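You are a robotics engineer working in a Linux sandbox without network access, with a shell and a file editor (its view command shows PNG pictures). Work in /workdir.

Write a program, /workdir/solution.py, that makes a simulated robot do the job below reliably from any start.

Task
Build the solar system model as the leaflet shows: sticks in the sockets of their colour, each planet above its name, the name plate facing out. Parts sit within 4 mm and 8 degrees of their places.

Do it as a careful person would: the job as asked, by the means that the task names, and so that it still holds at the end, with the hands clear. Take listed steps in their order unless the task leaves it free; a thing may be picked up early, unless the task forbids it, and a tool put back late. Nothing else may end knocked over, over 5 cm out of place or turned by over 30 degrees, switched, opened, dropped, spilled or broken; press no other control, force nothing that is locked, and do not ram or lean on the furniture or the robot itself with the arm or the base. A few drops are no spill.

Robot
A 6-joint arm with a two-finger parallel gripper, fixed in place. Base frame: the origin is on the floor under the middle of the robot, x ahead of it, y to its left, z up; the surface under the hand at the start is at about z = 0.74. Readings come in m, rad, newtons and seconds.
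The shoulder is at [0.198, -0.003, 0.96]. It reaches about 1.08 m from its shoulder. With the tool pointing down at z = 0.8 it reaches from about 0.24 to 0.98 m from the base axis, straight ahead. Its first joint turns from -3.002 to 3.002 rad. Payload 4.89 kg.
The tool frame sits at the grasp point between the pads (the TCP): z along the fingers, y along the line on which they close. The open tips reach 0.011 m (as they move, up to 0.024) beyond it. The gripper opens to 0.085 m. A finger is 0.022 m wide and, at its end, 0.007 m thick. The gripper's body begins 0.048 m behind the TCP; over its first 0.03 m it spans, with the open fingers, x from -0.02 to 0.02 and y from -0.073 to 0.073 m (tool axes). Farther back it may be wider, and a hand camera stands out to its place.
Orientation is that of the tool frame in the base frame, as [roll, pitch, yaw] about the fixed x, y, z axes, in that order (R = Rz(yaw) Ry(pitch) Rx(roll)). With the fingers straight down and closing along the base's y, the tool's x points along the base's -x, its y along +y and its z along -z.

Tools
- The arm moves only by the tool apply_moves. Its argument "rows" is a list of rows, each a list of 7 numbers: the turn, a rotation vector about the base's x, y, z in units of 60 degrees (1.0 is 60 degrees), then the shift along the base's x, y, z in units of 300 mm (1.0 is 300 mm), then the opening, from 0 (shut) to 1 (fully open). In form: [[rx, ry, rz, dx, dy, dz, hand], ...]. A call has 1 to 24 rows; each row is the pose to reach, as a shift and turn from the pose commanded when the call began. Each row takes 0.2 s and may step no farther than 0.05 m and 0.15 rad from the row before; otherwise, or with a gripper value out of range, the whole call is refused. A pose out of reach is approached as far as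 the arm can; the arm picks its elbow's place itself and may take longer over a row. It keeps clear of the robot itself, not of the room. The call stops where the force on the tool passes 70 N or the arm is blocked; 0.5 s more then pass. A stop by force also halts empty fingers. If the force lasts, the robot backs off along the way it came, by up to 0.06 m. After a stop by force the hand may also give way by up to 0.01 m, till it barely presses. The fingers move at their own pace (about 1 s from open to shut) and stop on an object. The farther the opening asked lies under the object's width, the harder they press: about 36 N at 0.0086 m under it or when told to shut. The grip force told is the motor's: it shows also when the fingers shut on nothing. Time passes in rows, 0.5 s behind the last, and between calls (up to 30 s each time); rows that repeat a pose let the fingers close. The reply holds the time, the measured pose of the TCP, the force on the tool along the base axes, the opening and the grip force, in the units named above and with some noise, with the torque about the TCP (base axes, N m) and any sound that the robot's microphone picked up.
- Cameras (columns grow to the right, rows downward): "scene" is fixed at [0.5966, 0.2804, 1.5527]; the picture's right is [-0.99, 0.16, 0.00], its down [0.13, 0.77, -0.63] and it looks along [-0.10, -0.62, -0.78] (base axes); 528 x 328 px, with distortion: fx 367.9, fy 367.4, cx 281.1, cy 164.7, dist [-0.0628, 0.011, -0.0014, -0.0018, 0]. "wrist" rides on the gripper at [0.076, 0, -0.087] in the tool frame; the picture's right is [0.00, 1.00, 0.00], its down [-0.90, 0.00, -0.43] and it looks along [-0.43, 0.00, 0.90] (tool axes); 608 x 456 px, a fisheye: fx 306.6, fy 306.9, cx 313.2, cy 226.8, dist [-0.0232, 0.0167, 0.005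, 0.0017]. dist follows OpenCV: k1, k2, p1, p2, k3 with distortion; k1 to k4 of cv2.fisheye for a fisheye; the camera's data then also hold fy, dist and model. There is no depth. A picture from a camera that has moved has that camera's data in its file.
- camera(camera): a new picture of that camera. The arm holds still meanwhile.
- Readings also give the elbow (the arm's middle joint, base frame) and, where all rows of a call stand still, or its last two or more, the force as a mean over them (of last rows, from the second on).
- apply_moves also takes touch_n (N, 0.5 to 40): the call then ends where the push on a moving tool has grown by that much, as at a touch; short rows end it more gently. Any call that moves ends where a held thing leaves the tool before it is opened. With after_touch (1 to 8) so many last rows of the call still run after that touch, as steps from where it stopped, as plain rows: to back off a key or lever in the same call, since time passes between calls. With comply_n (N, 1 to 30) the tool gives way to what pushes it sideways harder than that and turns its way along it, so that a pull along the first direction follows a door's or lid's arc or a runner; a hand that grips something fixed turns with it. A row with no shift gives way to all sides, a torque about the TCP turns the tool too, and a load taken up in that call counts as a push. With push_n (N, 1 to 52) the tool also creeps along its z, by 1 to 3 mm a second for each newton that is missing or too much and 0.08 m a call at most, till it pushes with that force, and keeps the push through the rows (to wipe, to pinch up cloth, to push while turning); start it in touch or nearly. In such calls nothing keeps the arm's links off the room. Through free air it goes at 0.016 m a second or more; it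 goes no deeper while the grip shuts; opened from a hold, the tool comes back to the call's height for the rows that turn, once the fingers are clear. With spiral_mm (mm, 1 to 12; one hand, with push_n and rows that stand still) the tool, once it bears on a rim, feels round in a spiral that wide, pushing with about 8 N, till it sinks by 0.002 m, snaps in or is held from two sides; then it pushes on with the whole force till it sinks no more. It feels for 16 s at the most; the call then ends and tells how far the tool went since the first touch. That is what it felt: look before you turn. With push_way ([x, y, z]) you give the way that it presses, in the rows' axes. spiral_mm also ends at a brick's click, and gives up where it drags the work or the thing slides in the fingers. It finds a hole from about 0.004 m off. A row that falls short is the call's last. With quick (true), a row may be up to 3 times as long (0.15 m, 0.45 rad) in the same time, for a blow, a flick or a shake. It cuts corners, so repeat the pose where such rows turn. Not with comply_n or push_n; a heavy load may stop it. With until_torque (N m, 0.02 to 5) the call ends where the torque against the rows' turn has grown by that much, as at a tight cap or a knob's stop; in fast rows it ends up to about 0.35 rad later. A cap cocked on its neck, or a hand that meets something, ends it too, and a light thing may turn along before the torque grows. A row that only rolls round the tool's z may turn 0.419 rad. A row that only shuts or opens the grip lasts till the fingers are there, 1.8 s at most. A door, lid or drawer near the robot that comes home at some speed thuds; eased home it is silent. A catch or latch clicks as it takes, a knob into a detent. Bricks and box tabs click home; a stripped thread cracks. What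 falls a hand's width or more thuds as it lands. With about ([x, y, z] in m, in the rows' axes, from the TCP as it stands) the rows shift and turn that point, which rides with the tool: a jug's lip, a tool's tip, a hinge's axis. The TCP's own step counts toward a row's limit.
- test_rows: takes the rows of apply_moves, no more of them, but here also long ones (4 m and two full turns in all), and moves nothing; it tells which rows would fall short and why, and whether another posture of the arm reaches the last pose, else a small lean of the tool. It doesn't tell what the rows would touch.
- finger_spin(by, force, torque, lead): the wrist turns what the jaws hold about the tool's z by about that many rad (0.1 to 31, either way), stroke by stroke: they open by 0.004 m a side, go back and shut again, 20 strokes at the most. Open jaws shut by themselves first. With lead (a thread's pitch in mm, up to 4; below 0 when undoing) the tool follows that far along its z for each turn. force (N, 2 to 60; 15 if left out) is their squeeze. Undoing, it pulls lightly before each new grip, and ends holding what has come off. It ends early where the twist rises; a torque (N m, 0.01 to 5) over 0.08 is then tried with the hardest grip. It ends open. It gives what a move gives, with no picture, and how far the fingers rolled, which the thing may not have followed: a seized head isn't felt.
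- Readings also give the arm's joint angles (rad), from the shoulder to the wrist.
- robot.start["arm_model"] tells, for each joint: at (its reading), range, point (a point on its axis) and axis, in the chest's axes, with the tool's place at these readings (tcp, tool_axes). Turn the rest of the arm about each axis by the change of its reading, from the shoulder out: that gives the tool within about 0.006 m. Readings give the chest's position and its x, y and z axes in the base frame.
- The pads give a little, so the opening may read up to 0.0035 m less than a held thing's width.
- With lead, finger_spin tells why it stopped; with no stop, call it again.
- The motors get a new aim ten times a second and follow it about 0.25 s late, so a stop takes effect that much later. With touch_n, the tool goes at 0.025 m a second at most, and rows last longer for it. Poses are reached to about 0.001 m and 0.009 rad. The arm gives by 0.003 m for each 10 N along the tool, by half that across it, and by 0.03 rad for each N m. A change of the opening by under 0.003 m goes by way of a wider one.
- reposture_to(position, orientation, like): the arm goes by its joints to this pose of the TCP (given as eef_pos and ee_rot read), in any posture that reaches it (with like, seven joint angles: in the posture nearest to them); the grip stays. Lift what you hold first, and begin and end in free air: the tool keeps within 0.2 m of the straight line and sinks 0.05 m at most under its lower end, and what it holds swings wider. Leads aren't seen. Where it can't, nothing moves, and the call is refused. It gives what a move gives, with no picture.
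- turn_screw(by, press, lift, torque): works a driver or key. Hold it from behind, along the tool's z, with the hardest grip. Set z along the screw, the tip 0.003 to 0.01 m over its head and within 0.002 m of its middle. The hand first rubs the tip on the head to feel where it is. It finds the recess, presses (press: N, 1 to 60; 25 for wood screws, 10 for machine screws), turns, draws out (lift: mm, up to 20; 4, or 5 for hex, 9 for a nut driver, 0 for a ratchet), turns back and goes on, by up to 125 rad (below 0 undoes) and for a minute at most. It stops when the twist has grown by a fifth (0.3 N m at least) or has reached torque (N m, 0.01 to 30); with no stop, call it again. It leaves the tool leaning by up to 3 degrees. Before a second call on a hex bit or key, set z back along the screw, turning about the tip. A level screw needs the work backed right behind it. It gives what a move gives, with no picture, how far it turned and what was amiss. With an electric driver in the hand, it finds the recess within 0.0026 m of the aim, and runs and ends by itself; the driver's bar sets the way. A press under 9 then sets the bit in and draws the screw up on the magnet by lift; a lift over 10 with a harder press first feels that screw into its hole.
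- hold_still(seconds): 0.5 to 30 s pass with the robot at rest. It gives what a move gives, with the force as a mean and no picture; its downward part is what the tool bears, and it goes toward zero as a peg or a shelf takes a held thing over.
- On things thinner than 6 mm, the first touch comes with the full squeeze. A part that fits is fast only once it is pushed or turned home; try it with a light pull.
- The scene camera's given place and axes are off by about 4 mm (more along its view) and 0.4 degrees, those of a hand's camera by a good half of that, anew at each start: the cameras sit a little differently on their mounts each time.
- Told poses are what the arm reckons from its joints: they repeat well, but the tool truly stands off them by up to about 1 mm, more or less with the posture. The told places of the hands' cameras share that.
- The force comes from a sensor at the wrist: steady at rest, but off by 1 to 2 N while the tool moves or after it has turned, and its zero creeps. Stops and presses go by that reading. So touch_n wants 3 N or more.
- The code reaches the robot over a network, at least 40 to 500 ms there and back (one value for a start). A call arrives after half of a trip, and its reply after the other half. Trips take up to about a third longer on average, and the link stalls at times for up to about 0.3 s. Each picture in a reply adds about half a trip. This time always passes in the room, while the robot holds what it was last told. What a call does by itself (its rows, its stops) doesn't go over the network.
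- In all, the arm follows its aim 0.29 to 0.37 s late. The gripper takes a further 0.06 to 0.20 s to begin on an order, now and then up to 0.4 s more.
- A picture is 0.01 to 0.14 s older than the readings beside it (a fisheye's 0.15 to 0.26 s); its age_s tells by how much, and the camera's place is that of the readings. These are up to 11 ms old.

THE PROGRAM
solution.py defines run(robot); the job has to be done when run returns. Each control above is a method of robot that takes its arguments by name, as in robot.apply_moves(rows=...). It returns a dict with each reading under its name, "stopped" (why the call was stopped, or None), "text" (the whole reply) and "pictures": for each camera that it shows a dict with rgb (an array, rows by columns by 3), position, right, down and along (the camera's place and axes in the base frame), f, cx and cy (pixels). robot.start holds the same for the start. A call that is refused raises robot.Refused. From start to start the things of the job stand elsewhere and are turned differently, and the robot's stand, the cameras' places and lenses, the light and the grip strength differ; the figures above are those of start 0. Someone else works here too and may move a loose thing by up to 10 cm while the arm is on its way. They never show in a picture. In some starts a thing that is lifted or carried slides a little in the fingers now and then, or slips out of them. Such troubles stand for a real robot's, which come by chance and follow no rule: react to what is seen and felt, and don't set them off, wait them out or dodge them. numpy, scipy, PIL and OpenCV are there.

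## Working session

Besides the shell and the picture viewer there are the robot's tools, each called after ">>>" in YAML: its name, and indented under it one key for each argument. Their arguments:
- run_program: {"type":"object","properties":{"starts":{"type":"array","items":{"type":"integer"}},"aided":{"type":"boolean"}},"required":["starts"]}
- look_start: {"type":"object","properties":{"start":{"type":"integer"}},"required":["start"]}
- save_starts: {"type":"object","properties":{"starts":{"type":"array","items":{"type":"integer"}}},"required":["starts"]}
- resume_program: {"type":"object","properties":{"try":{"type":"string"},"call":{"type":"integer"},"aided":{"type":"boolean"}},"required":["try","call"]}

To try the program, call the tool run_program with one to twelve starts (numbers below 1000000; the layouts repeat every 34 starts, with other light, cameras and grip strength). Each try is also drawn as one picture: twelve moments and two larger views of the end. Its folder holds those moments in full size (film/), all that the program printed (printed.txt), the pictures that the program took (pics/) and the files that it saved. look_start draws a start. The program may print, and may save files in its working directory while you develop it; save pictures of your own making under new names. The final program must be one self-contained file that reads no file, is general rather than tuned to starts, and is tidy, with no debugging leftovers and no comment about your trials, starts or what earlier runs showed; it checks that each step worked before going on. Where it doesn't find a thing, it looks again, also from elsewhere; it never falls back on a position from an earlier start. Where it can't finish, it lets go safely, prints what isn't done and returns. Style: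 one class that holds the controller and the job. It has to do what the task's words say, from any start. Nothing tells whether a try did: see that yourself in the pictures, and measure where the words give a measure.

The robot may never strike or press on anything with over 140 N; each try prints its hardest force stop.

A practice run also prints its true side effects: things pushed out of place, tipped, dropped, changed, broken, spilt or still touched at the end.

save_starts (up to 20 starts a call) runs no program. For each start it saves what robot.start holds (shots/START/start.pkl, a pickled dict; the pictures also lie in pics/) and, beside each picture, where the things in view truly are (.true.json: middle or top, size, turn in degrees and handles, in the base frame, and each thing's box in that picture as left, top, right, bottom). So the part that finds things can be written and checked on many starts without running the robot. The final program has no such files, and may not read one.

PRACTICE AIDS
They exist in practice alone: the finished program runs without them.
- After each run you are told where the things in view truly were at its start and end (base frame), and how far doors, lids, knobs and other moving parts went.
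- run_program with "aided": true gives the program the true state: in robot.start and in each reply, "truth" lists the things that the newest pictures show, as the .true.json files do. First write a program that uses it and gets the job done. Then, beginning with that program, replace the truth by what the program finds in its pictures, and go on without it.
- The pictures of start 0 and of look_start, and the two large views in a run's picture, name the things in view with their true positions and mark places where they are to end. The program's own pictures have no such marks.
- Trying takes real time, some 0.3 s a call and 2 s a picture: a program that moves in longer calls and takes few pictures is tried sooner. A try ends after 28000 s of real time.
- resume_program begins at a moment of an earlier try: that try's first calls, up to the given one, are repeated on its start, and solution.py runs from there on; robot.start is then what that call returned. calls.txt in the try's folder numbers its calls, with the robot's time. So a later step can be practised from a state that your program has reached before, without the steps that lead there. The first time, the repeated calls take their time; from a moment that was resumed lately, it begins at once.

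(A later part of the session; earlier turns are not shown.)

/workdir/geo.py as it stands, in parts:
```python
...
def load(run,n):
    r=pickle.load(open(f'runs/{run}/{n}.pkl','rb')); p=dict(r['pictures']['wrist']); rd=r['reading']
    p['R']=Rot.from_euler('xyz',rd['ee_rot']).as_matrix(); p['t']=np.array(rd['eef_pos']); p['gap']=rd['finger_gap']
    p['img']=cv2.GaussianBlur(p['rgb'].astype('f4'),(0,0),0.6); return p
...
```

>>> run_program:
  starts: [1000,1003,1006,1009,1012,1015,1018,1021,1024,1027,1030,1033]

```text
start 1000: the program ran to its end; ended at 930 s after 518 calls; force stops 0; side effects: none; picture: runs/037_start1000/film.png
truly, at the start (base frame, m): starry model base middle [0.413, -0.249, 0.759], turned -41.0 degrees; red stick middle [0.608, -0.105, 0.773], turned -130.0 degrees; grey planet middle [0.041, -0.569, 0.75], turned 73.0 degrees; yellow stick middle [0.683, -0.103, 0.783], turned -130.0 degrees; cream planet middle [0.306, -0.445, 0.761], turned -175.0 degrees; yellow stick middle [0.673, -0.029, 0.783], turned -130.0 degrees; blue planet middle [0.211, -0.477, 0.762], turned -33.0 degrees; red stick middle [0.618, -0.179, 0.773], turned -130.0 degrees; red planet middle [0.4, -0.55, 0.751], turned 41.0 degrees; green stick middle [0.715, -0.065, 0.793], turned -130.0 degrees; brown planet middle [0.133, -0.539, 0.771], turned -100.0 degrees; planet ring middle [0.136, -0.412, 0.758], turned -135.0 degrees; green stick middle [0.576, -0.143, 0.793], turned -130.0 degrees; yellow planet middle [0.172, -0.698, 0.758], turned -76.0 degrees; blue stick middle [0.641, -0.067, 0.803], turned -130.0 degrees; teal planet middle [0.104, -0.613, 0.757], turned -19.0 degrees
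truly, at the end (base frame, m): starry model base middle [0.413, -0.249, 0.759], turned -41.0 degrees; grey planet middle [0.365, -0.273, 0.806], turned 74.0 degrees; yellow stick middle [0.472, -0.269, 0.793], turned -130.0 degrees; cream planet middle [0.472, -0.269, 0.829], turned -175.0 degrees; blue planet middle [0.382, -0.187, 0.83], turned -33.0 degrees; red planet middle [0.387, -0.325, 0.807], turned 85.0 degrees; green stick middle [0.494, -0.209, 0.803], turned -130.0 degrees; brown planet middle [0.494, -0.208, 0.859], turned -101.0 degrees; planet ring middle [0.319, -0.218, 0.853], turned -75.0 degrees; green stick middle [0.319, -0.218, 0.803], turned -130.0 degrees; yellow planet middle [0.319, -0.218, 0.854], turned -75.0 degrees; blue stick middle [0.45, -0.139, 0.813], turned -130.0 degrees; teal planet middle [0.461, -0.346, 0.873], turned -20.0 degrees; blue stick middle [0.461, -0.346, 0.813], turned -146.0 degrees; purple planet middle [0.45, -0.139, 0.872], turned -69.0 degrees; white post middle [0.413, -0.249, 0.823], turned -130.0 degrees
The model is complete.

start 1003: the program ran to its end; ended at 1057 s after 570 calls; force stops 0; side effects: none; picture: runs/037_start1003/film.png
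truly, at the start (base frame, m): starry model base middle [0.587, -0.316, 0.759], turned -130.0 degrees; red stick middle [0.714, -0.075, 0.773], turned -144.0 degrees; grey planet middle [0.27, -0.652, 0.75], turned -3.0 degrees; yellow stick middle [0.787, -0.091, 0.783], turned -144.0 degrees; cream planet middle [0.516, -0.594, 0.753], turned -19.0 degrees; yellow stick middle [0.795, -0.017, 0.783], turned -144.0 degrees; blue planet middle [0.395, -0.546, 0.762], turned -129.0 degrees; red stick middle [0.706, -0.149, 0.773], turned -144.0 degrees; red planet middle [0.24, -0.597, 0.751], turned -62.0 degrees; green stick middle [0.828, -0.062, 0.793], turned -144.0 degrees; brown planet middle [0.38, -0.438, 0.771], turned 87.0 degrees; planet ring middle [0.277, -0.412, 0.758], turned -135.0 degrees; green stick middle [0.674, -0.104, 0.793], turned -144.0 degrees; yellow planet middle [0.471, -0.532, 0.766], turned 176.0 degrees; blue stick middle [0.755, -0.046, 0.803], turned -144.0 degrees; teal planet middle [0.344, -0.359, 0.765], turned -131.0 degrees
truly, at the end (base frame, m): starry model base middle [0.587, -0.316, 0.759], turned -130.0 degrees; grey planet middle [0.562, -0.268, 0.806], turned -77.0 degrees; yellow stick middle [0.568, -0.375, 0.793], turned -144.0 degrees; cream planet middle [0.568, -0.375, 0.829], turned -20.0 degrees; yellow stick middle [0.65, -0.284, 0.793], turned -145.0 degrees; blue planet middle [0.649, -0.285, 0.83], turned -130.0 degrees; red planet middle [0.51, -0.292, 0.807], turned -172.0 degrees; green stick middle [0.629, -0.396, 0.803], turned -144.0 degrees; brown planet middle [0.631, -0.396, 0.859], turned 89.0 degrees; planet ring middle [0.618, -0.221, 0.853], turned -135.0 degrees; green stick middle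 [0.618, -0.222, 0.803], turned -145.0 degrees; yellow planet middle [0.617, -0.221, 0.854], turned 174.0 degrees; blue stick middle [0.699, -0.352, 0.813], turned -144.0 degrees; teal planet middle [0.492, -0.365, 0.873], turned -131.0 degrees; blue stick middle [0.491, -0.366, 0.813], turned -144.0 degrees; purple planet middle [0.699, -0.352, 0.872], turned -80.0 degrees
The model is complete.

start 1006: the program ran to its end; ended at 789 s after 529 calls; force stops 0; side effects: none; picture: runs/037_start1006/film.png
truly, at the start (base frame, m): starry model base middle [0.417, 0.202, 0.759], turned -93.0 degrees; red stick middle [0.406, 0.465, 0.773], turned -97.0 degrees; grey planet middle [0.265, -0.024, 0.75], turned 158.0 degrees; yellow stick middle [0.466, 0.508, 0.783], turned -97.0 degrees; cream planet middle [0.566, -0.266, 0.753], turned 78.0 degrees; yellow stick middle [0.418, 0.564, 0.783], turned -97.0 degrees; blue planet middle [0.451, -0.268, 0.754], turned -66.0 degrees; red stick middle [0.455, 0.409, 0.773], turned -97.0 degrees; red planet middle [0.425, -0.028, 0.759], turned -94.0 degrees; green stick middle [0.472, 0.558, 0.793], turned -97.0 degrees; brown planet middle [0.383, -0.258, 0.763], turned -62.0 degrees; planet ring middle [0.337, -0.095, 0.758], turned -90.0 degrees; green stick middle [0.4, 0.415, 0.793], turned -97.0 degrees; yellow planet middle [0.614, -0.023, 0.76], turned -72.0 degrees; blue stick middle [0.412, 0.514, 0.803], turned -97.0 degrees; teal planet middle [0.344, -0.169, 0.765], turned -171.0 degrees
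truly, at the end (base frame, m): starry model base middle [0.417, 0.202, 0.759], turned -93.0 degrees; grey planet middle [0.368, 0.225, 0.806], turned -173.0 degrees; yellow stick middle [0.438, 0.144, 0.793], turned -97.0 degrees; cream planet middle [0.439, 0.144, 0.829], turned 78.0 degrees; yellow stick middle [0.447, 0.266, 0.793], turned -96.0 degrees; blue planet middle [0.447, 0.265, 0.83], turned -51.0 degrees; red planet middle [0.342, 0.175, 0.807], turned -123.0 degrees; green stick middle [0.499, 0.165, 0.803], turned -97.0 degrees; brown planet middle [0.5, 0.166, 0.859], turned -62.0 degrees; planet ring middle [0.384, 0.295, 0.853], turned 63.0 degrees; green stick middle [0.384, 0.295, 0.803], turned -97.0 degrees; yellow planet middle [0.384, 0.295, 0.854], turned -19.0 degrees; blue stick middle [0.527, 0.242, 0.813], turned -97.0 degrees; teal planet middle [0.372, 0.105, 0.873], turned -171.0 degrees; blue stick middle [0.371, 0.105, 0.813], turned -97.0 degrees; purple planet middle [0.527, 0.242, 0.872], turned 141.0 degrees
The model is complete.

start 1009: the program ran to its end; ended at 851 s after 520 calls; force stops 0; side effects: none; picture: runs/037_start1009/film.png
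truly, at the start (base frame, m): starry model base middle [0.628, -0.256, 0.759], turned -128.0 degrees; grey planet middle [0.259, -0.349, 0.75], turned 115.0 degrees; yellow stick middle [0.834, -0.05, 0.783], turned -135.0 degrees; cream planet middle [0.284, -0.54, 0.753], turned 178.0 degrees; yellow stick middle [0.831, 0.025, 0.783], turned -135.0 degrees; blue planet middle [0.43, -0.617, 0.762], turned 114.0 degrees; red stick middle [0.764, -0.12, 0.773], turned -135.0 degrees; red planet middle [0.534, -0.096, 0.751], turned -133.0 degrees; green stick middle [0.87, -0.014, 0.793], turned -135.0 degrees; brown planet middle [0.259, -0.439, 0.771], turned 135.0 degrees; planet ring middle [0.312, -0.376, 0.758], turned -135.0 degrees; green stick middle [0.725, -0.081, 0.793], turned -135.0 degrees; yellow planet middle [0.527, -0.477, 0.774], turned -135.0 degrees; blue stick middle [0.795, -0.011, 0.803], turned -135.0 degrees; teal planet middle [0.368, -0.307, 0.765], turned -154.0 degrees; blue stick middle [0.799, -0.085, 0.803], turned -135.0 degrees
truly, at the end (base frame, m): starry model base middle [0.628, -0.256, 0.759], turned -128.0 degrees; grey planet middle [0.601, -0.21, 0.806], turned 115.0 degrees; cream planet middle [0.612, -0.316, 0.829], turned 163.0 degrees; yellow stick middle [0.689, -0.221, 0.793], turned -135.0 degrees; blue planet middle [0.688, -0.221, 0.83], turned 115.0 degrees; red planet middle [0.551, -0.236, 0.807], turned -132.0 degrees; green stick middle [0.673, -0.335, 0.803], turned -135.0 degrees; brown planet middle [0.672, -0.336, 0.859], turned 135.0 degrees; planet ring middle [0.653, -0.161, 0.853], turned -61.0 degrees; green stick middle [0.653, -0.161, 0.803], turned -135.0 degrees; yellow planet middle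 [0.653, -0.161, 0.854], turned -142.0 degrees; blue stick middle [0.741, -0.287, 0.813], turned -135.0 degrees; teal planet middle [0.534, -0.31, 0.873], turned -154.0 degrees; blue stick middle [0.535, -0.31, 0.813], turned -135.0 degrees; purple planet middle [0.741, -0.287, 0.872], turned -3.0 degrees; white post middle [0.628, -0.256, 0.823], turned -135.0 degrees
The model is complete.

start 1012: the program ran to its end; ended at 1251 s after 726 calls; force stops 0; side effects: none; picture: runs/037_start1012/film.png
truly, at the start (base frame, m): starry model base middle [0.486, -0.328, 0.759], turned 129.0 degrees; red stick middle [0.671, -0.158, 0.773], turned -132.0 degrees; grey planet middle [0.187, -0.595, 0.758], turned 111.0 degrees; yellow stick middle [0.745, -0.157, 0.783], turned -132.0 degrees; cream planet middle [0.225, -0.417, 0.761], turned -56.0 degrees; yellow stick middle [0.738, -0.083, 0.783], turned -132.0 degrees; blue planet middle [0.274, -0.744, 0.754], turned -33.0 degrees; red stick middle [0.678, -0.232, 0.773], turned -132.0 degrees; red planet middle [0.372, -0.566, 0.759], turned -31.0 degrees; green stick middle [0.779, -0.12, 0.793], turned -132.0 degrees; brown planet middle [0.448, -0.671, 0.763], turned 133.0 degrees; planet ring middle [0.206, -0.482, 0.758], turned -135.0 degrees; green stick middle [0.638, -0.195, 0.793], turned -132.0 degrees; yellow planet middle [0.129, -0.63, 0.758], turned -71.0 degrees; blue stick middle [0.704, -0.121, 0.803], turned -132.0 degrees; teal planet middle [0.514, -0.5, 0.757], turned -19.0 degrees
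truly, at the end (base frame, m): starry model base middle [0.486, -0.328, 0.759], turned 129.0 degrees; grey planet middle [0.537, -0.312, 0.806], turned 63.0 degrees; yellow stick middle [0.431, -0.298, 0.793], turned -133.0 degrees; cream planet middle [0.431, -0.299, 0.829], turned -58.0 degrees; yellow stick middle [0.506, -0.395, 0.793], turned -133.0 degrees; blue planet middle [0.506, -0.395, 0.83], turned -47.0 degrees; red planet middle [0.524, -0.258, 0.807], turned -32.0 degrees; green stick middle [0.4, -0.353, 0.803], turned -132.0 degrees; brown planet middle [0.401, -0.353, 0.859], turned 134.0 degrees; planet ring middle [0.574, -0.375, 0.853], turned 148.0 degrees; green stick middle [0.573, -0.375, 0.803], turned -132.0 degrees; yellow planet middle [0.573, -0.375, 0.854], turned -73.0 degrees; blue stick middle [0.43, -0.431, 0.813], turned -132.0 degrees; teal planet middle [0.455, -0.224, 0.873], turned -75.0 degrees; blue stick middle [0.455, -0.224, 0.813], turned 26.0 degrees; purple planet middle [0.43, -0.431, 0.872], turned -157.0 degrees
The model is complete.

start 1015: the program ran to its end; ended at 858 s after 517 calls; force stops 0; side effects: none; picture: runs/037_start1015/film.png
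truly, at the start (base frame, m): starry model base middle [0.574, -0.206, 0.759], turned -133.0 degrees; red stick middle [0.734, -0.01, 0.773], turned -129.0 degrees; grey planet middle [0.272, -0.47, 0.758], turned 112.0 degrees; yellow stick middle [0.808, -0.006, 0.783], turned -129.0 degrees; cream planet middle [0.214, -0.501, 0.753], turned -14.0 degrees; yellow stick middle [0.797, 0.068, 0.783], turned -129.0 degrees; blue planet middle [0.384, -0.532, 0.762], turned 18.0 degrees; red stick middle [0.745, -0.084, 0.773], turned -129.0 degrees; red planet middle [0.194, -0.424, 0.759], turned -162.0 degrees; green stick middle [0.84, 0.033, 0.793], turned -129.0 degrees; brown planet middle [0.315, -0.593, 0.763], turned -151.0 degrees; planet ring middle [0.277, -0.341, 0.758], turned -135.0 degrees; green stick middle [0.703, -0.049, 0.793], turned -129.0 degrees; yellow planet middle [0.407, -0.414, 0.766], turned 70.0 degrees; blue stick middle [0.765, 0.029, 0.803], turned -129.0 degrees; teal planet middle [0.217, -0.373, 0.765], turned 147.0 degrees
truly, at the end (base frame, m): starry model base middle [0.574, -0.206, 0.759], turned -133.0 degrees; grey planet middle [0.551, -0.157, 0.806], turned 111.0 degrees; cream planet middle [0.553, -0.264, 0.829], turned -13.0 degrees; yellow stick middle [0.638, -0.177, 0.793], turned -129.0 degrees; blue planet middle [0.638, -0.176, 0.83], turned 18.0 degrees; red planet middle [0.499, -0.179, 0.807], turned 167.0 degrees; green stick middle [0.612, -0.287, 0.803], turned -128.0 degrees; brown planet middle [0.613, -0.286, 0.859], turned -150.0 degrees; planet ring middle [0.608, -0.113, 0.853], turned -135.0 degrees; green stick middle [0.608, -0.113, 0.803], turned -129.0 degrees; yellow planet middle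 [0.608, -0.113, 0.854], turned 69.0 degrees; blue stick middle [0.684, -0.246, 0.813], turned -130.0 degrees; teal planet middle [0.476, -0.251, 0.873], turned 148.0 degrees; blue stick middle [0.476, -0.252, 0.813], turned -128.0 degrees; purple planet middle [0.684, -0.246, 0.872], turned -141.0 degrees; white post middle [0.574, -0.206, 0.823], turned -129.0 degrees
The model is complete.

start 1018: the program ran to its end; ended at 1070 s after 632 calls; force stops 0; side effects: none; picture: runs/037_start1018/film.png
truly, at the start (base frame, m): starry model base middle [0.454, -0.219, 0.759], turned -132.0 degrees; red stick middle [0.638, -0.067, 0.773], turned -136.0 degrees; grey planet middle [0.364, -0.382, 0.75], turned 170.0 degrees; yellow stick middle [0.712, -0.072, 0.783], turned -136.0 degrees; cream planet middle [0.443, -0.502, 0.753], turned 3.0 degrees; yellow stick middle [0.71, 0.002, 0.783], turned -136.0 degrees; blue planet middle [0.188, -0.464, 0.762], turned -8.0 degrees; red stick middle [0.641, -0.142, 0.773], turned -136.0 degrees; red planet middle [0.215, -0.304, 0.759], turned -83.0 degrees; green stick middle [0.748, -0.037, 0.793], turned -136.0 degrees; brown planet middle [0.273, -0.54, 0.771], turned -101.0 degrees; planet ring middle [0.171, -0.376, 0.758], turned -135.0 degrees; green stick middle [0.602, -0.102, 0.793], turned -136.0 degrees; yellow planet middle [0.378, -0.448, 0.766], turned 55.0 degrees; blue stick middle [0.674, -0.032, 0.803], turned -136.0 degrees; teal planet middle [0.376, -0.594, 0.757], turned 83.0 degrees
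truly, at the end (base frame, m): starry model base middle [0.454, -0.219, 0.759], turned -132.0 degrees; grey planet middle [0.431, -0.17, 0.806], turned 169.0 degrees; cream planet middle [0.433, -0.278, 0.829], turned 2.0 degrees; yellow stick middle [0.517, -0.189, 0.793], turned -136.0 degrees; blue planet middle [0.517, -0.189, 0.83], turned -8.0 degrees; red planet middle [0.379, -0.192, 0.807], turned 0.0 degrees; green stick middle [0.492, -0.3, 0.803], turned -136.0 degrees; brown planet middle [0.493, -0.299, 0.859], turned -101.0 degrees; planet ring middle [0.487, -0.126, 0.853], turned -149.0 degrees; green stick middle [0.487, -0.126, 0.803], turned -136.0 degrees; yellow planet middle [0.487, -0.126, 0.854], turned 60.0 degrees; blue stick middle [0.564, -0.259, 0.813], turned -136.0 degrees; teal planet middle [0.356, -0.266, 0.873], turned 82.0 degrees; blue stick middle [0.356, -0.265, 0.813], turned -151.0 degrees; purple planet middle [0.564, -0.258, 0.872], turned 94.0 degrees; white post middle [0.454, -0.219, 0.823], turned -136.0 degrees
The model is complete.

start 1021: the program ran to its end; ended at 814 s after 526 calls; force stops 0; side effects: none; picture: runs/037_start1021/film.png
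truly, at the start (base frame, m): starry model base middle [0.529, -0.366, 0.759], turned -137.0 degrees; red stick middle [0.668, -0.175, 0.773], turned -132.0 degrees; grey planet middle [0.106, -0.604, 0.75], turned -69.0 degrees; yellow stick middle [0.743, -0.175, 0.783], turned -132.0 degrees; cream planet middle [0.124, -0.54, 0.761], turned -169.0 degrees; yellow stick middle [0.736, -0.101, 0.783], turned -132.0 degrees; blue planet middle [0.39, -0.23, 0.754], turned -98.0 degrees; red stick middle [0.675, -0.249, 0.773], turned -132.0 degrees; red planet middle [0.298, -0.301, 0.751], turned -27.0 degrees; green stick middle [0.776, -0.138, 0.793], turned -132.0 degrees; brown planet middle [0.385, -0.56, 0.771], turned 123.0 degrees; planet ring middle [0.206, -0.482, 0.758], turned -135.0 degrees; green stick middle [0.635, -0.212, 0.793], turned -132.0 degrees; yellow planet middle [0.207, -0.675, 0.759], turned -113.0 degrees; blue stick middle [0.702, -0.138, 0.803], turned -132.0 degrees; teal planet middle [0.311, -0.634, 0.765], turned -27.0 degrees
truly, at the end (base frame, m): starry model base middle [0.529, -0.366, 0.759], turned -137.0 degrees; grey planet middle [0.51, -0.316, 0.806], turned -68.0 degrees; yellow stick middle [0.504, -0.422, 0.793], turned -132.0 degrees; cream planet middle [0.503, -0.422, 0.829], turned -168.0 degrees; yellow stick middle [0.595, -0.341, 0.793], turned -135.0 degrees; blue planet middle [0.595, -0.341, 0.83], turned -98.0 degrees; red planet middle [0.456, -0.333, 0.807], turned 4.0 degrees; green stick middle [0.562, -0.449, 0.803], turned -132.0 degrees; brown planet middle [0.563, -0.449, 0.859], turned 123.0 degrees; planet ring middle [0.57, -0.276, 0.853], turned -133.0 degrees; green stick middle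 [0.57, -0.275, 0.803], turned -132.0 degrees; yellow planet middle [0.57, -0.275, 0.854], turned -111.0 degrees; blue stick middle [0.636, -0.413, 0.813], turned -132.0 degrees; teal planet middle [0.429, -0.404, 0.873], turned -27.0 degrees; blue stick middle [0.428, -0.404, 0.813], turned -148.0 degrees; purple planet middle [0.637, -0.413, 0.872], turned -161.0 degrees
The model is complete.

start 1024: the program ran to its end; ended at 1265 s after 774 calls; force stops 0; side effects: none; picture: runs/037_start1024/film.png
truly, at the start (base frame, m): starry model base middle [0.527, -0.236, 0.759], turned -137.0 degrees; red stick middle [0.699, -0.062, 0.773], turned -129.0 degrees; grey planet middle [0.35, -0.489, 0.758], turned -66.0 degrees; yellow stick middle [0.773, -0.059, 0.783], turned -129.0 degrees; cream planet middle [0.443, -0.595, 0.753], turned 128.0 degrees; yellow stick middle [0.762, 0.015, 0.783], turned -129.0 degrees; blue planet middle [0.312, -0.543, 0.762], turned -155.0 degrees; red stick middle [0.71, -0.136, 0.773], turned -129.0 degrees; red planet middle [0.42, -0.336, 0.751], turned -34.0 degrees; green stick middle [0.805, -0.02, 0.793], turned -129.0 degrees; brown planet middle [0.25, -0.49, 0.771], turned -128.0 degrees; planet ring middle [0.242, -0.376, 0.758], turned -135.0 degrees; green stick middle [0.667, -0.101, 0.793], turned -129.0 degrees; yellow planet middle [0.477, -0.421, 0.759], turned 127.0 degrees; blue stick middle [0.731, -0.024, 0.803], turned -129.0 degrees; teal planet middle [0.194, -0.453, 0.765], turned 99.0 degrees
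truly, at the end (base frame, m): starry model base middle [0.527, -0.236, 0.759], turned -137.0 degrees; grey planet middle [0.509, -0.185, 0.806], turned -125.0 degrees; cream planet middle [0.502, -0.292, 0.829], turned 114.0 degrees; yellow stick middle [0.593, -0.212, 0.793], turned -130.0 degrees; blue planet middle [0.593, -0.212, 0.83], turned -155.0 degrees; red planet middle [0.455, -0.202, 0.807], turned 21.0 degrees; green stick middle [0.558, -0.321, 0.803], turned -129.0 degrees; brown planet middle [0.558, -0.321, 0.859], turned -128.0 degrees; planet ring middle [0.569, -0.146, 0.853], turned 150.0 degrees; green stick middle [0.569, -0.146, 0.803], turned -129.0 degrees; yellow planet middle [0.569, -0.147, 0.854], turned 81.0 degrees; blue stick middle [0.633, -0.286, 0.813], turned -129.0 degrees; teal planet middle [0.426, -0.273, 0.873], turned 98.0 degrees; blue stick middle [0.426, -0.273, 0.813], turned -130.0 degrees; purple planet middle [0.633, -0.286, 0.872], turned -38.0 degrees; white post middle [0.527, -0.236, 0.823], turned -131.0 degrees
The model is complete.

start 1027: the program ran to its end; ended at 1083 s after 623 calls; force stops 0; side effects: none; picture: runs/037_start1027/film.png
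truly, at the start (base frame, m): starry model base middle [0.469, 0.161, 0.759], turned -88.0 degrees; red stick middle [0.44, 0.41, 0.773], turned -82.0 degrees; grey planet middle [0.459, -0.076, 0.758], turned -173.0 degrees; yellow stick middle [0.488, 0.467, 0.783], turned -82.0 degrees; cream planet middle [0.308, -0.242, 0.761], turned 125.0 degrees; yellow stick middle [0.427, 0.509, 0.783], turned -82.0 degrees; blue planet middle [0.273, 0.153, 0.754], turned -118.0 degrees; red stick middle [0.502, 0.368, 0.773], turned -82.0 degrees; red planet middle [0.348, -0.012, 0.751], turned 160.0 degrees; green stick middle [0.482, 0.516, 0.793], turned -82.0 degrees; brown planet middle [0.578, -0.314, 0.763], turned 85.0 degrees; planet ring middle [0.337, -0.145, 0.758], turned -90.0 degrees; green stick middle [0.447, 0.36, 0.793], turned -82.0 degrees; yellow planet middle [0.593, -0.056, 0.766], turned -136.0 degrees; blue stick middle [0.434, 0.46, 0.803], turned -82.0 degrees; teal planet middle [0.45, -0.156, 0.765], turned 89.0 degrees
truly, at the end (base frame, m): starry model base middle [0.469, 0.162, 0.759], turned -88.0 degrees; grey planet middle [0.419, 0.181, 0.806], turned 111.0 degrees; cream planet middle [0.495, 0.105, 0.829], turned 126.0 degrees; yellow stick middle [0.494, 0.227, 0.793], turned -84.0 degrees; blue planet middle [0.495, 0.227, 0.83], turned -117.0 degrees; red planet middle [0.397, 0.129, 0.807], turned 161.0 degrees; brown planet middle [0.553, 0.131, 0.859], turned 85.0 degrees; planet ring middle [0.429, 0.253, 0.853], turned 16.0 degrees; yellow planet middle [0.429, 0.253, 0.854], turned -141.0 degrees; blue stick middle [0.576, 0.209, 0.813], turned -83.0 degrees; teal planet middle [0.432, 0.061, 0.873], turned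 89.0 degrees; blue stick middle [0.431, 0.061, 0.813], turned -98.0 degrees; purple planet middle [0.576, 0.21, 0.872], turned -139.0 degrees; white post middle [0.469, 0.161, 0.823], turned -83.0 degrees; sun ball middle [0.47, 0.162, 0.899], turned -85.0 degrees; name plate middle [0.353, 0.159, 0.775], turned -88.0 degrees
The model is complete.

start 1030: the program ran to its end; ended at 1115 s after 596 calls; force stops 0; side effects: none; picture: runs/037_start1030/film.png
truly, at the start (base frame, m): starry model base middle [0.505, -0.436, 0.759], turned -131.0 degrees; red stick middle [0.662, -0.223, 0.773], turned -128.0 degrees; grey planet middle [0.173, -0.605, 0.758], turned -2.0 degrees; yellow stick middle [0.737, -0.218, 0.783], turned -128.0 degrees; cream planet middle [0.165, -0.779, 0.754], turned 127.0 degrees; yellow stick middle [0.724, -0.144, 0.783], turned -128.0 degrees; blue planet middle [0.184, -0.473, 0.754], turned 54.0 degrees; red stick middle [0.675, -0.296, 0.773], turned -128.0 degrees; red planet middle [0.267, -0.852, 0.751], turned -59.0 degrees; green stick middle [0.767, -0.178, 0.793], turned -128.0 degrees; brown planet middle [0.44, -0.743, 0.763], turned -17.0 degrees; planet ring middle [0.206, -0.553, 0.758], turned -135.0 degrees; green stick middle [0.631, -0.262, 0.793], turned -128.0 degrees; yellow planet middle [0.421, -0.654, 0.774], turned -135.0 degrees; blue stick middle [0.693, -0.184, 0.803], turned -128.0 degrees; teal planet middle [0.144, -0.518, 0.757], turned 158.0 degrees
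truly, at the end (base frame, m): starry model base middle [0.505, -0.436, 0.759], turned -131.0 degrees; grey planet middle [0.482, -0.388, 0.806], turned -2.0 degrees; yellow stick middle [0.485, -0.494, 0.793], turned -129.0 degrees; cream planet middle [0.485, -0.495, 0.829], turned 87.0 degrees; yellow stick middle [0.568, -0.405, 0.793], turned -129.0 degrees; blue planet middle [0.568, -0.405, 0.83], turned 54.0 degrees; red planet middle [0.43, -0.41, 0.807], turned 76.0 degrees; green stick middle [0.545, -0.516, 0.803], turned -129.0 degrees; brown planet middle [0.545, -0.515, 0.859], turned -16.0 degrees; planet ring middle [0.538, -0.342, 0.853], turned -134.0 degrees; green stick middle [0.537, -0.342, 0.803], turned -128.0 degrees; yellow planet middle [0.537, -0.342, 0.854], turned -129.0 degrees; blue stick middle [0.616, -0.473, 0.813], turned -129.0 degrees; teal planet middle [0.409, -0.484, 0.873], turned 159.0 degrees; blue stick middle [0.408, -0.484, 0.813], turned -158.0 degrees; purple planet middle [0.616, -0.473, 0.872], turned -42.0 degrees
The model is complete.

start 1033: the program ran to its end; ended at 903 s after 526 calls; force stops 0; side effects: none; picture: runs/037_start1033/film.png
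truly, at the start (base frame, m): starry model base middle [0.58, -0.297, 0.759], turned -135.0 degrees; red stick middle [0.718, -0.084, 0.773], turned -129.0 degrees; grey planet middle [0.306, -0.647, 0.75], turned -118.0 degrees; yellow stick middle [0.792, -0.08, 0.783], turned -129.0 degrees; cream planet middle [0.276, -0.525, 0.761], turned -44.0 degrees; yellow stick middle [0.781, -0.006, 0.783], turned -129.0 degrees; blue planet middle [0.391, -0.429, 0.762], turned -25.0 degrees; red stick middle [0.73, -0.157, 0.773], turned -129.0 degrees; red planet middle [0.449, -0.517, 0.759], turned 168.0 degrees; green stick middle [0.824, -0.041, 0.793], turned -129.0 degrees; brown planet middle [0.491, -0.613, 0.763], turned -49.0 degrees; planet ring middle [0.277, -0.412, 0.758], turned -135.0 degrees; green stick middle [0.687, -0.123, 0.793], turned -129.0 degrees; yellow planet middle [0.561, -0.525, 0.758], turned 134.0 degrees; blue stick middle [0.749, -0.045, 0.803], turned -129.0 degrees; teal planet middle [0.485, -0.484, 0.765], turned 39.0 degrees
truly, at the end (base frame, m): starry model base middle [0.58, -0.297, 0.759], turned -135.0 degrees; grey planet middle [0.559, -0.247, 0.806], turned -119.0 degrees; yellow stick middle [0.556, -0.354, 0.793], turned -129.0 degrees; cream planet middle [0.556, -0.354, 0.829], turned -44.0 degrees; yellow stick middle [0.645, -0.27, 0.793], turned -128.0 degrees; blue planet middle [0.645, -0.27, 0.83], turned -24.0 degrees; red planet middle [0.506, -0.267, 0.807], turned 168.0 degrees; green stick middle [0.615, -0.38, 0.803], turned -129.0 degrees; brown planet middle [0.616, -0.378, 0.859], turned -49.0 degrees; planet ring middle [0.618, -0.206, 0.853], turned -135.0 degrees; green stick middle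 [0.618, -0.206, 0.803], turned -129.0 degrees; yellow planet middle [0.618, -0.206, 0.854], turned 127.0 degrees; blue stick middle [0.688, -0.342, 0.813], turned -129.0 degrees; teal planet middle [0.481, -0.338, 0.873], turned 39.0 degrees; blue stick middle [0.48, -0.338, 0.813], turned -142.0 degrees; purple planet middle [0.688, -0.342, 0.872], turned -69.0 degrees
The model is complete.
```

```bash
cd /workdir; ls runs/037_start1012; head -c 900 runs/037_start1012/calls.txt; echo; for s in 1000 1003 1006 1009 1012 1015 1018 1021 1024 1027 1030 1033; do echo -n "$s: "; grep -ci "left the\|held thing\|thud" runs/037_start$s/calls.txt; done; cat runs/037_start1012/printed.txt; ls runs/037_start1012/film runs/037_start1012/pics | head -30; cat audit.py
```

```text
calls.txt
film
film.png
pics
printed.txt
solution.py
1 0.9 s apply_moves
2 1.2 s camera
3 1.6 s camera
4 2.2 s test_rows
5 4.8 s apply_moves
6 5.0 s camera
7 5.9 s test_rows
8 9.1 s apply_moves
9 9.3 s camera
10 9.7 s test_rows
11 12.9 s apply_moves
12 13.2 s camera
13 13.5 s test_rows
14 15.9 s apply_moves
15 16.2 s camera
16 16.5 s test_rows
17 19.4 s apply_moves
18 19.6 s camera
19 20.0 s test_rows
20 22.3 s apply_moves
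21 22.5 s camera
22 24.9 s test_rows
23 30.6 s apply_moves
24 33.0 s apply_moves
25 33.2 s camera
26 33.6 s test_rows
27 37.1 s apply_moves
28 37.3 s camera
29 37.6 s test_rows
30 41.3 s apply_moves
31 41.6 s camera
32 41.9 s test_rows
33 44.2 s apply_moves
34 44.4 s camera
35 44.8 s test_rows
36 49.0 s apply_moves
37 49.2 s camera
38 49.6 s test_rows
39 53.2 s apply_moves
40 53.4 s camera
41 64.1 s test_rows
42 67.1 s apply_moves
43 67.4 s camera
44 68.6 s apply_moves
45 71.6 s apply_moves
46 73.0 s apply_moves
47 74.7 
1000: 0
1003: 0
1006: 0
1009: 0
1012: 0
1015: 0
1018: 0
1021: 0
1024: 0
1027: 0
1030: 0
1033: 0
The model is complete.
runs/037_start1012/film:
00_0s.png
01_37s.png
02_87s.png
03_132s.png
04_193s.png
05_272s.png
06_427s.png
07_596s.png
08_774s.png
09_912s.png
10_1071s.png
11_1251s.png

runs/037_start1012/pics:
000_scene.json
000_scene.png
000_wrist.json
000_wrist.png
002_scene.json
002_scene.png
003_wrist.json
003_wrist.png
006_wrist.json
006_wrist.png
010_wrist.json
010_wrist.png
013_wrist.json
013_wrist.png
017_wrist.json
from dev import *
import glob,re,sys
def audit(run):
    L=open(f'/workdir/runs/{run}/log.txt').read().strip().split('\n')
    idx=[i for i,l in enumerate(L) if '] find base' in l]
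    ends=[i for i,l in enumerate(L) if '=== end' in l]
    if not idx or not ends or idx[-1]<ends[-1]: return
    i=[j for j in idx if j>ends[-1]][0]
    k=int(re.search(r'v(\d+)\]',L[i]).group(1)); k0=int(re.search(r'v(\d+)\]',L[ends[-1]]).group(1))
    o=Off(run); n=o.count(); o.state(k); o.quiet=True
    V=[o.view(j) for j in range(k0+1,n) if o.raw(j)['on_hand']]
    if len(V)<3: return
    b=o.fit_thing('base',V,o.things['base'],0.003).values; o.move_thing('base',b)
    out=[]
    for p in o.parts:
        if not p.done or p.kind=='stick': continue
        seat=o.seat(p)[0]; s=o.altered(p,centre=seat,axes=o.spin(b[2]),done=True,views=[])
        f=o.fit_part(s,V,(0.004,)*3,(0.15,)*3,0.005); f=o.fit_part(f,V,(0.003,)*3,(0.15,)*3,0.002)
        d=(f.centre-seat)@o.spin(b[2]); t=np.degrees(np.arccos(min(1,f.axes[2,2])))
        if p.kind!='ball' or np.linalg.norm(d)>0.002: out.append(f"{p.name[:7]} {np.round(d*1000,1)} {t:.1f}d sh{f.share:.2f}")
    print(run,len(V),' | '.join(out),flush=True)
for r in sys.argv[1:]:
    try: audit(r.rstrip('/').split('/')[-1])
    except Exception as e: print(r,'ERR',repr(e)[:80])
```

View /workdir/runs/037_start1012/film.png

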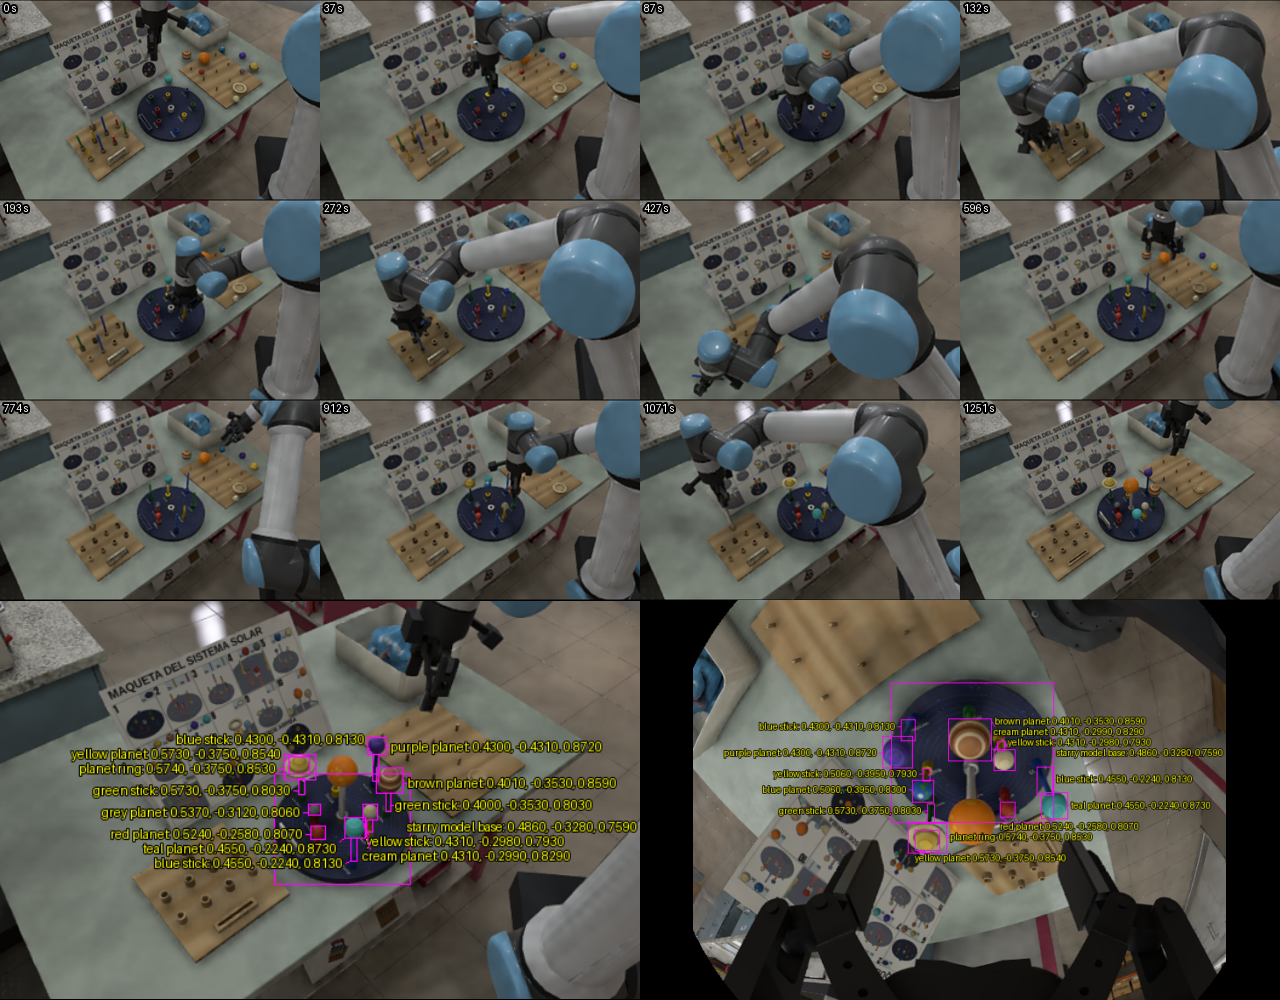

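```bash
cd /workdir; cat runs/037_start1012/pics/003_wrist.json | head -c 900; echo; cat > t52.py <<'E'
from dev import *
import json,glob
S=[1000,1003,1006,1009,1012,1015,1018,1021,1024,1027,1030,1033]
for s in S:
    d=f'runs/037_start{s}'
    T={int(l.split()[0]):float(l.split()[1]) for l in open(d+'/calls.txt') if l[0].isdigit()}
    fs=sorted(glob.glob(d+'/pics/*_wrist.json'),key=lambda n:int(n.split('/')[-1].split('_')[0]))
    z=[(int(f.split('/')[-1].split('_')[0]),json.load(open(f))['position'][2]) for f in fs]
    ev=[];last=-9
    for i,(k,h) in enumerate(z):
        if h>1.12 and i>14:
            if i-last>1: ev.append([k,round(T.get(k,0)),0])
            ev[-1][2]+=1; last=i
    print(s,len(z),ev)
E
python3 t52.py
```

```text
{"position": [0.4618, -0.3389, 1.1565], "right": [-0.0016, 1.0, 0.0011], "down": [0.9022, 0.001, 0.4315], "along": [0.4315, 0.0017, -0.9022], "f": 306.6, "cx": 313.2, "cy": 226.8, "fy": 306.9, "dist": [-0.0232, 0.0167, 0.005, 0.0017], "model": "fisheye", "age_s": 0.212}
1000 109 []
1003 117 []
1006 109 []
1009 110 []
1012 151 [[220, 388, 5], [386, 671, 5]]
1015 110 []
1018 134 [[251, 435, 5], [270, 464, 5]]
1021 110 []
1024 162 [[152, 248, 5], [705, 1154, 5]]
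1027 118 []
1030 119 []
1033 111 []
```

```bash
cd /workdir; cat > t53.py <<'E'
import cv2,glob,numpy as np
rows=[]
for s,k in ((1012,220),(1012,386),(1018,251),(1018,270),(1024,152),(1024,705)):
    d=f'runs/037_start{s}'
    T={int(l.split()[0]):float(l.split()[1]) for l in open(d+'/calls.txt') if l[0].isdigit()}
    fs=sorted(glob.glob(d+'/pics/*_wrist.png'),key=lambda n:int(n.split('/')[-1].split('_')[0]))
    ks=[int(f.split('/')[-1].split('_')[0]) for f in fs]; i=ks.index(k)
    row=[]
    for j in (i-5,i-4,i-3,i-1,i+5):
        im=cv2.resize(cv2.imread(fs[j])[20:440,70:550],(320,280),interpolation=cv2.INTER_AREA); cv2.putText(im,f'{s} c{ks[j]} {T[ks[j]]:.0f}s',(5,16),0,0.5,(0,255,255),1); row.append(im)
    rows.append(np.hstack(row))
cv2.imwrite('v/a.png',np.vstack(rows))
E
python3 t53.py
```

```text
(no output)
```

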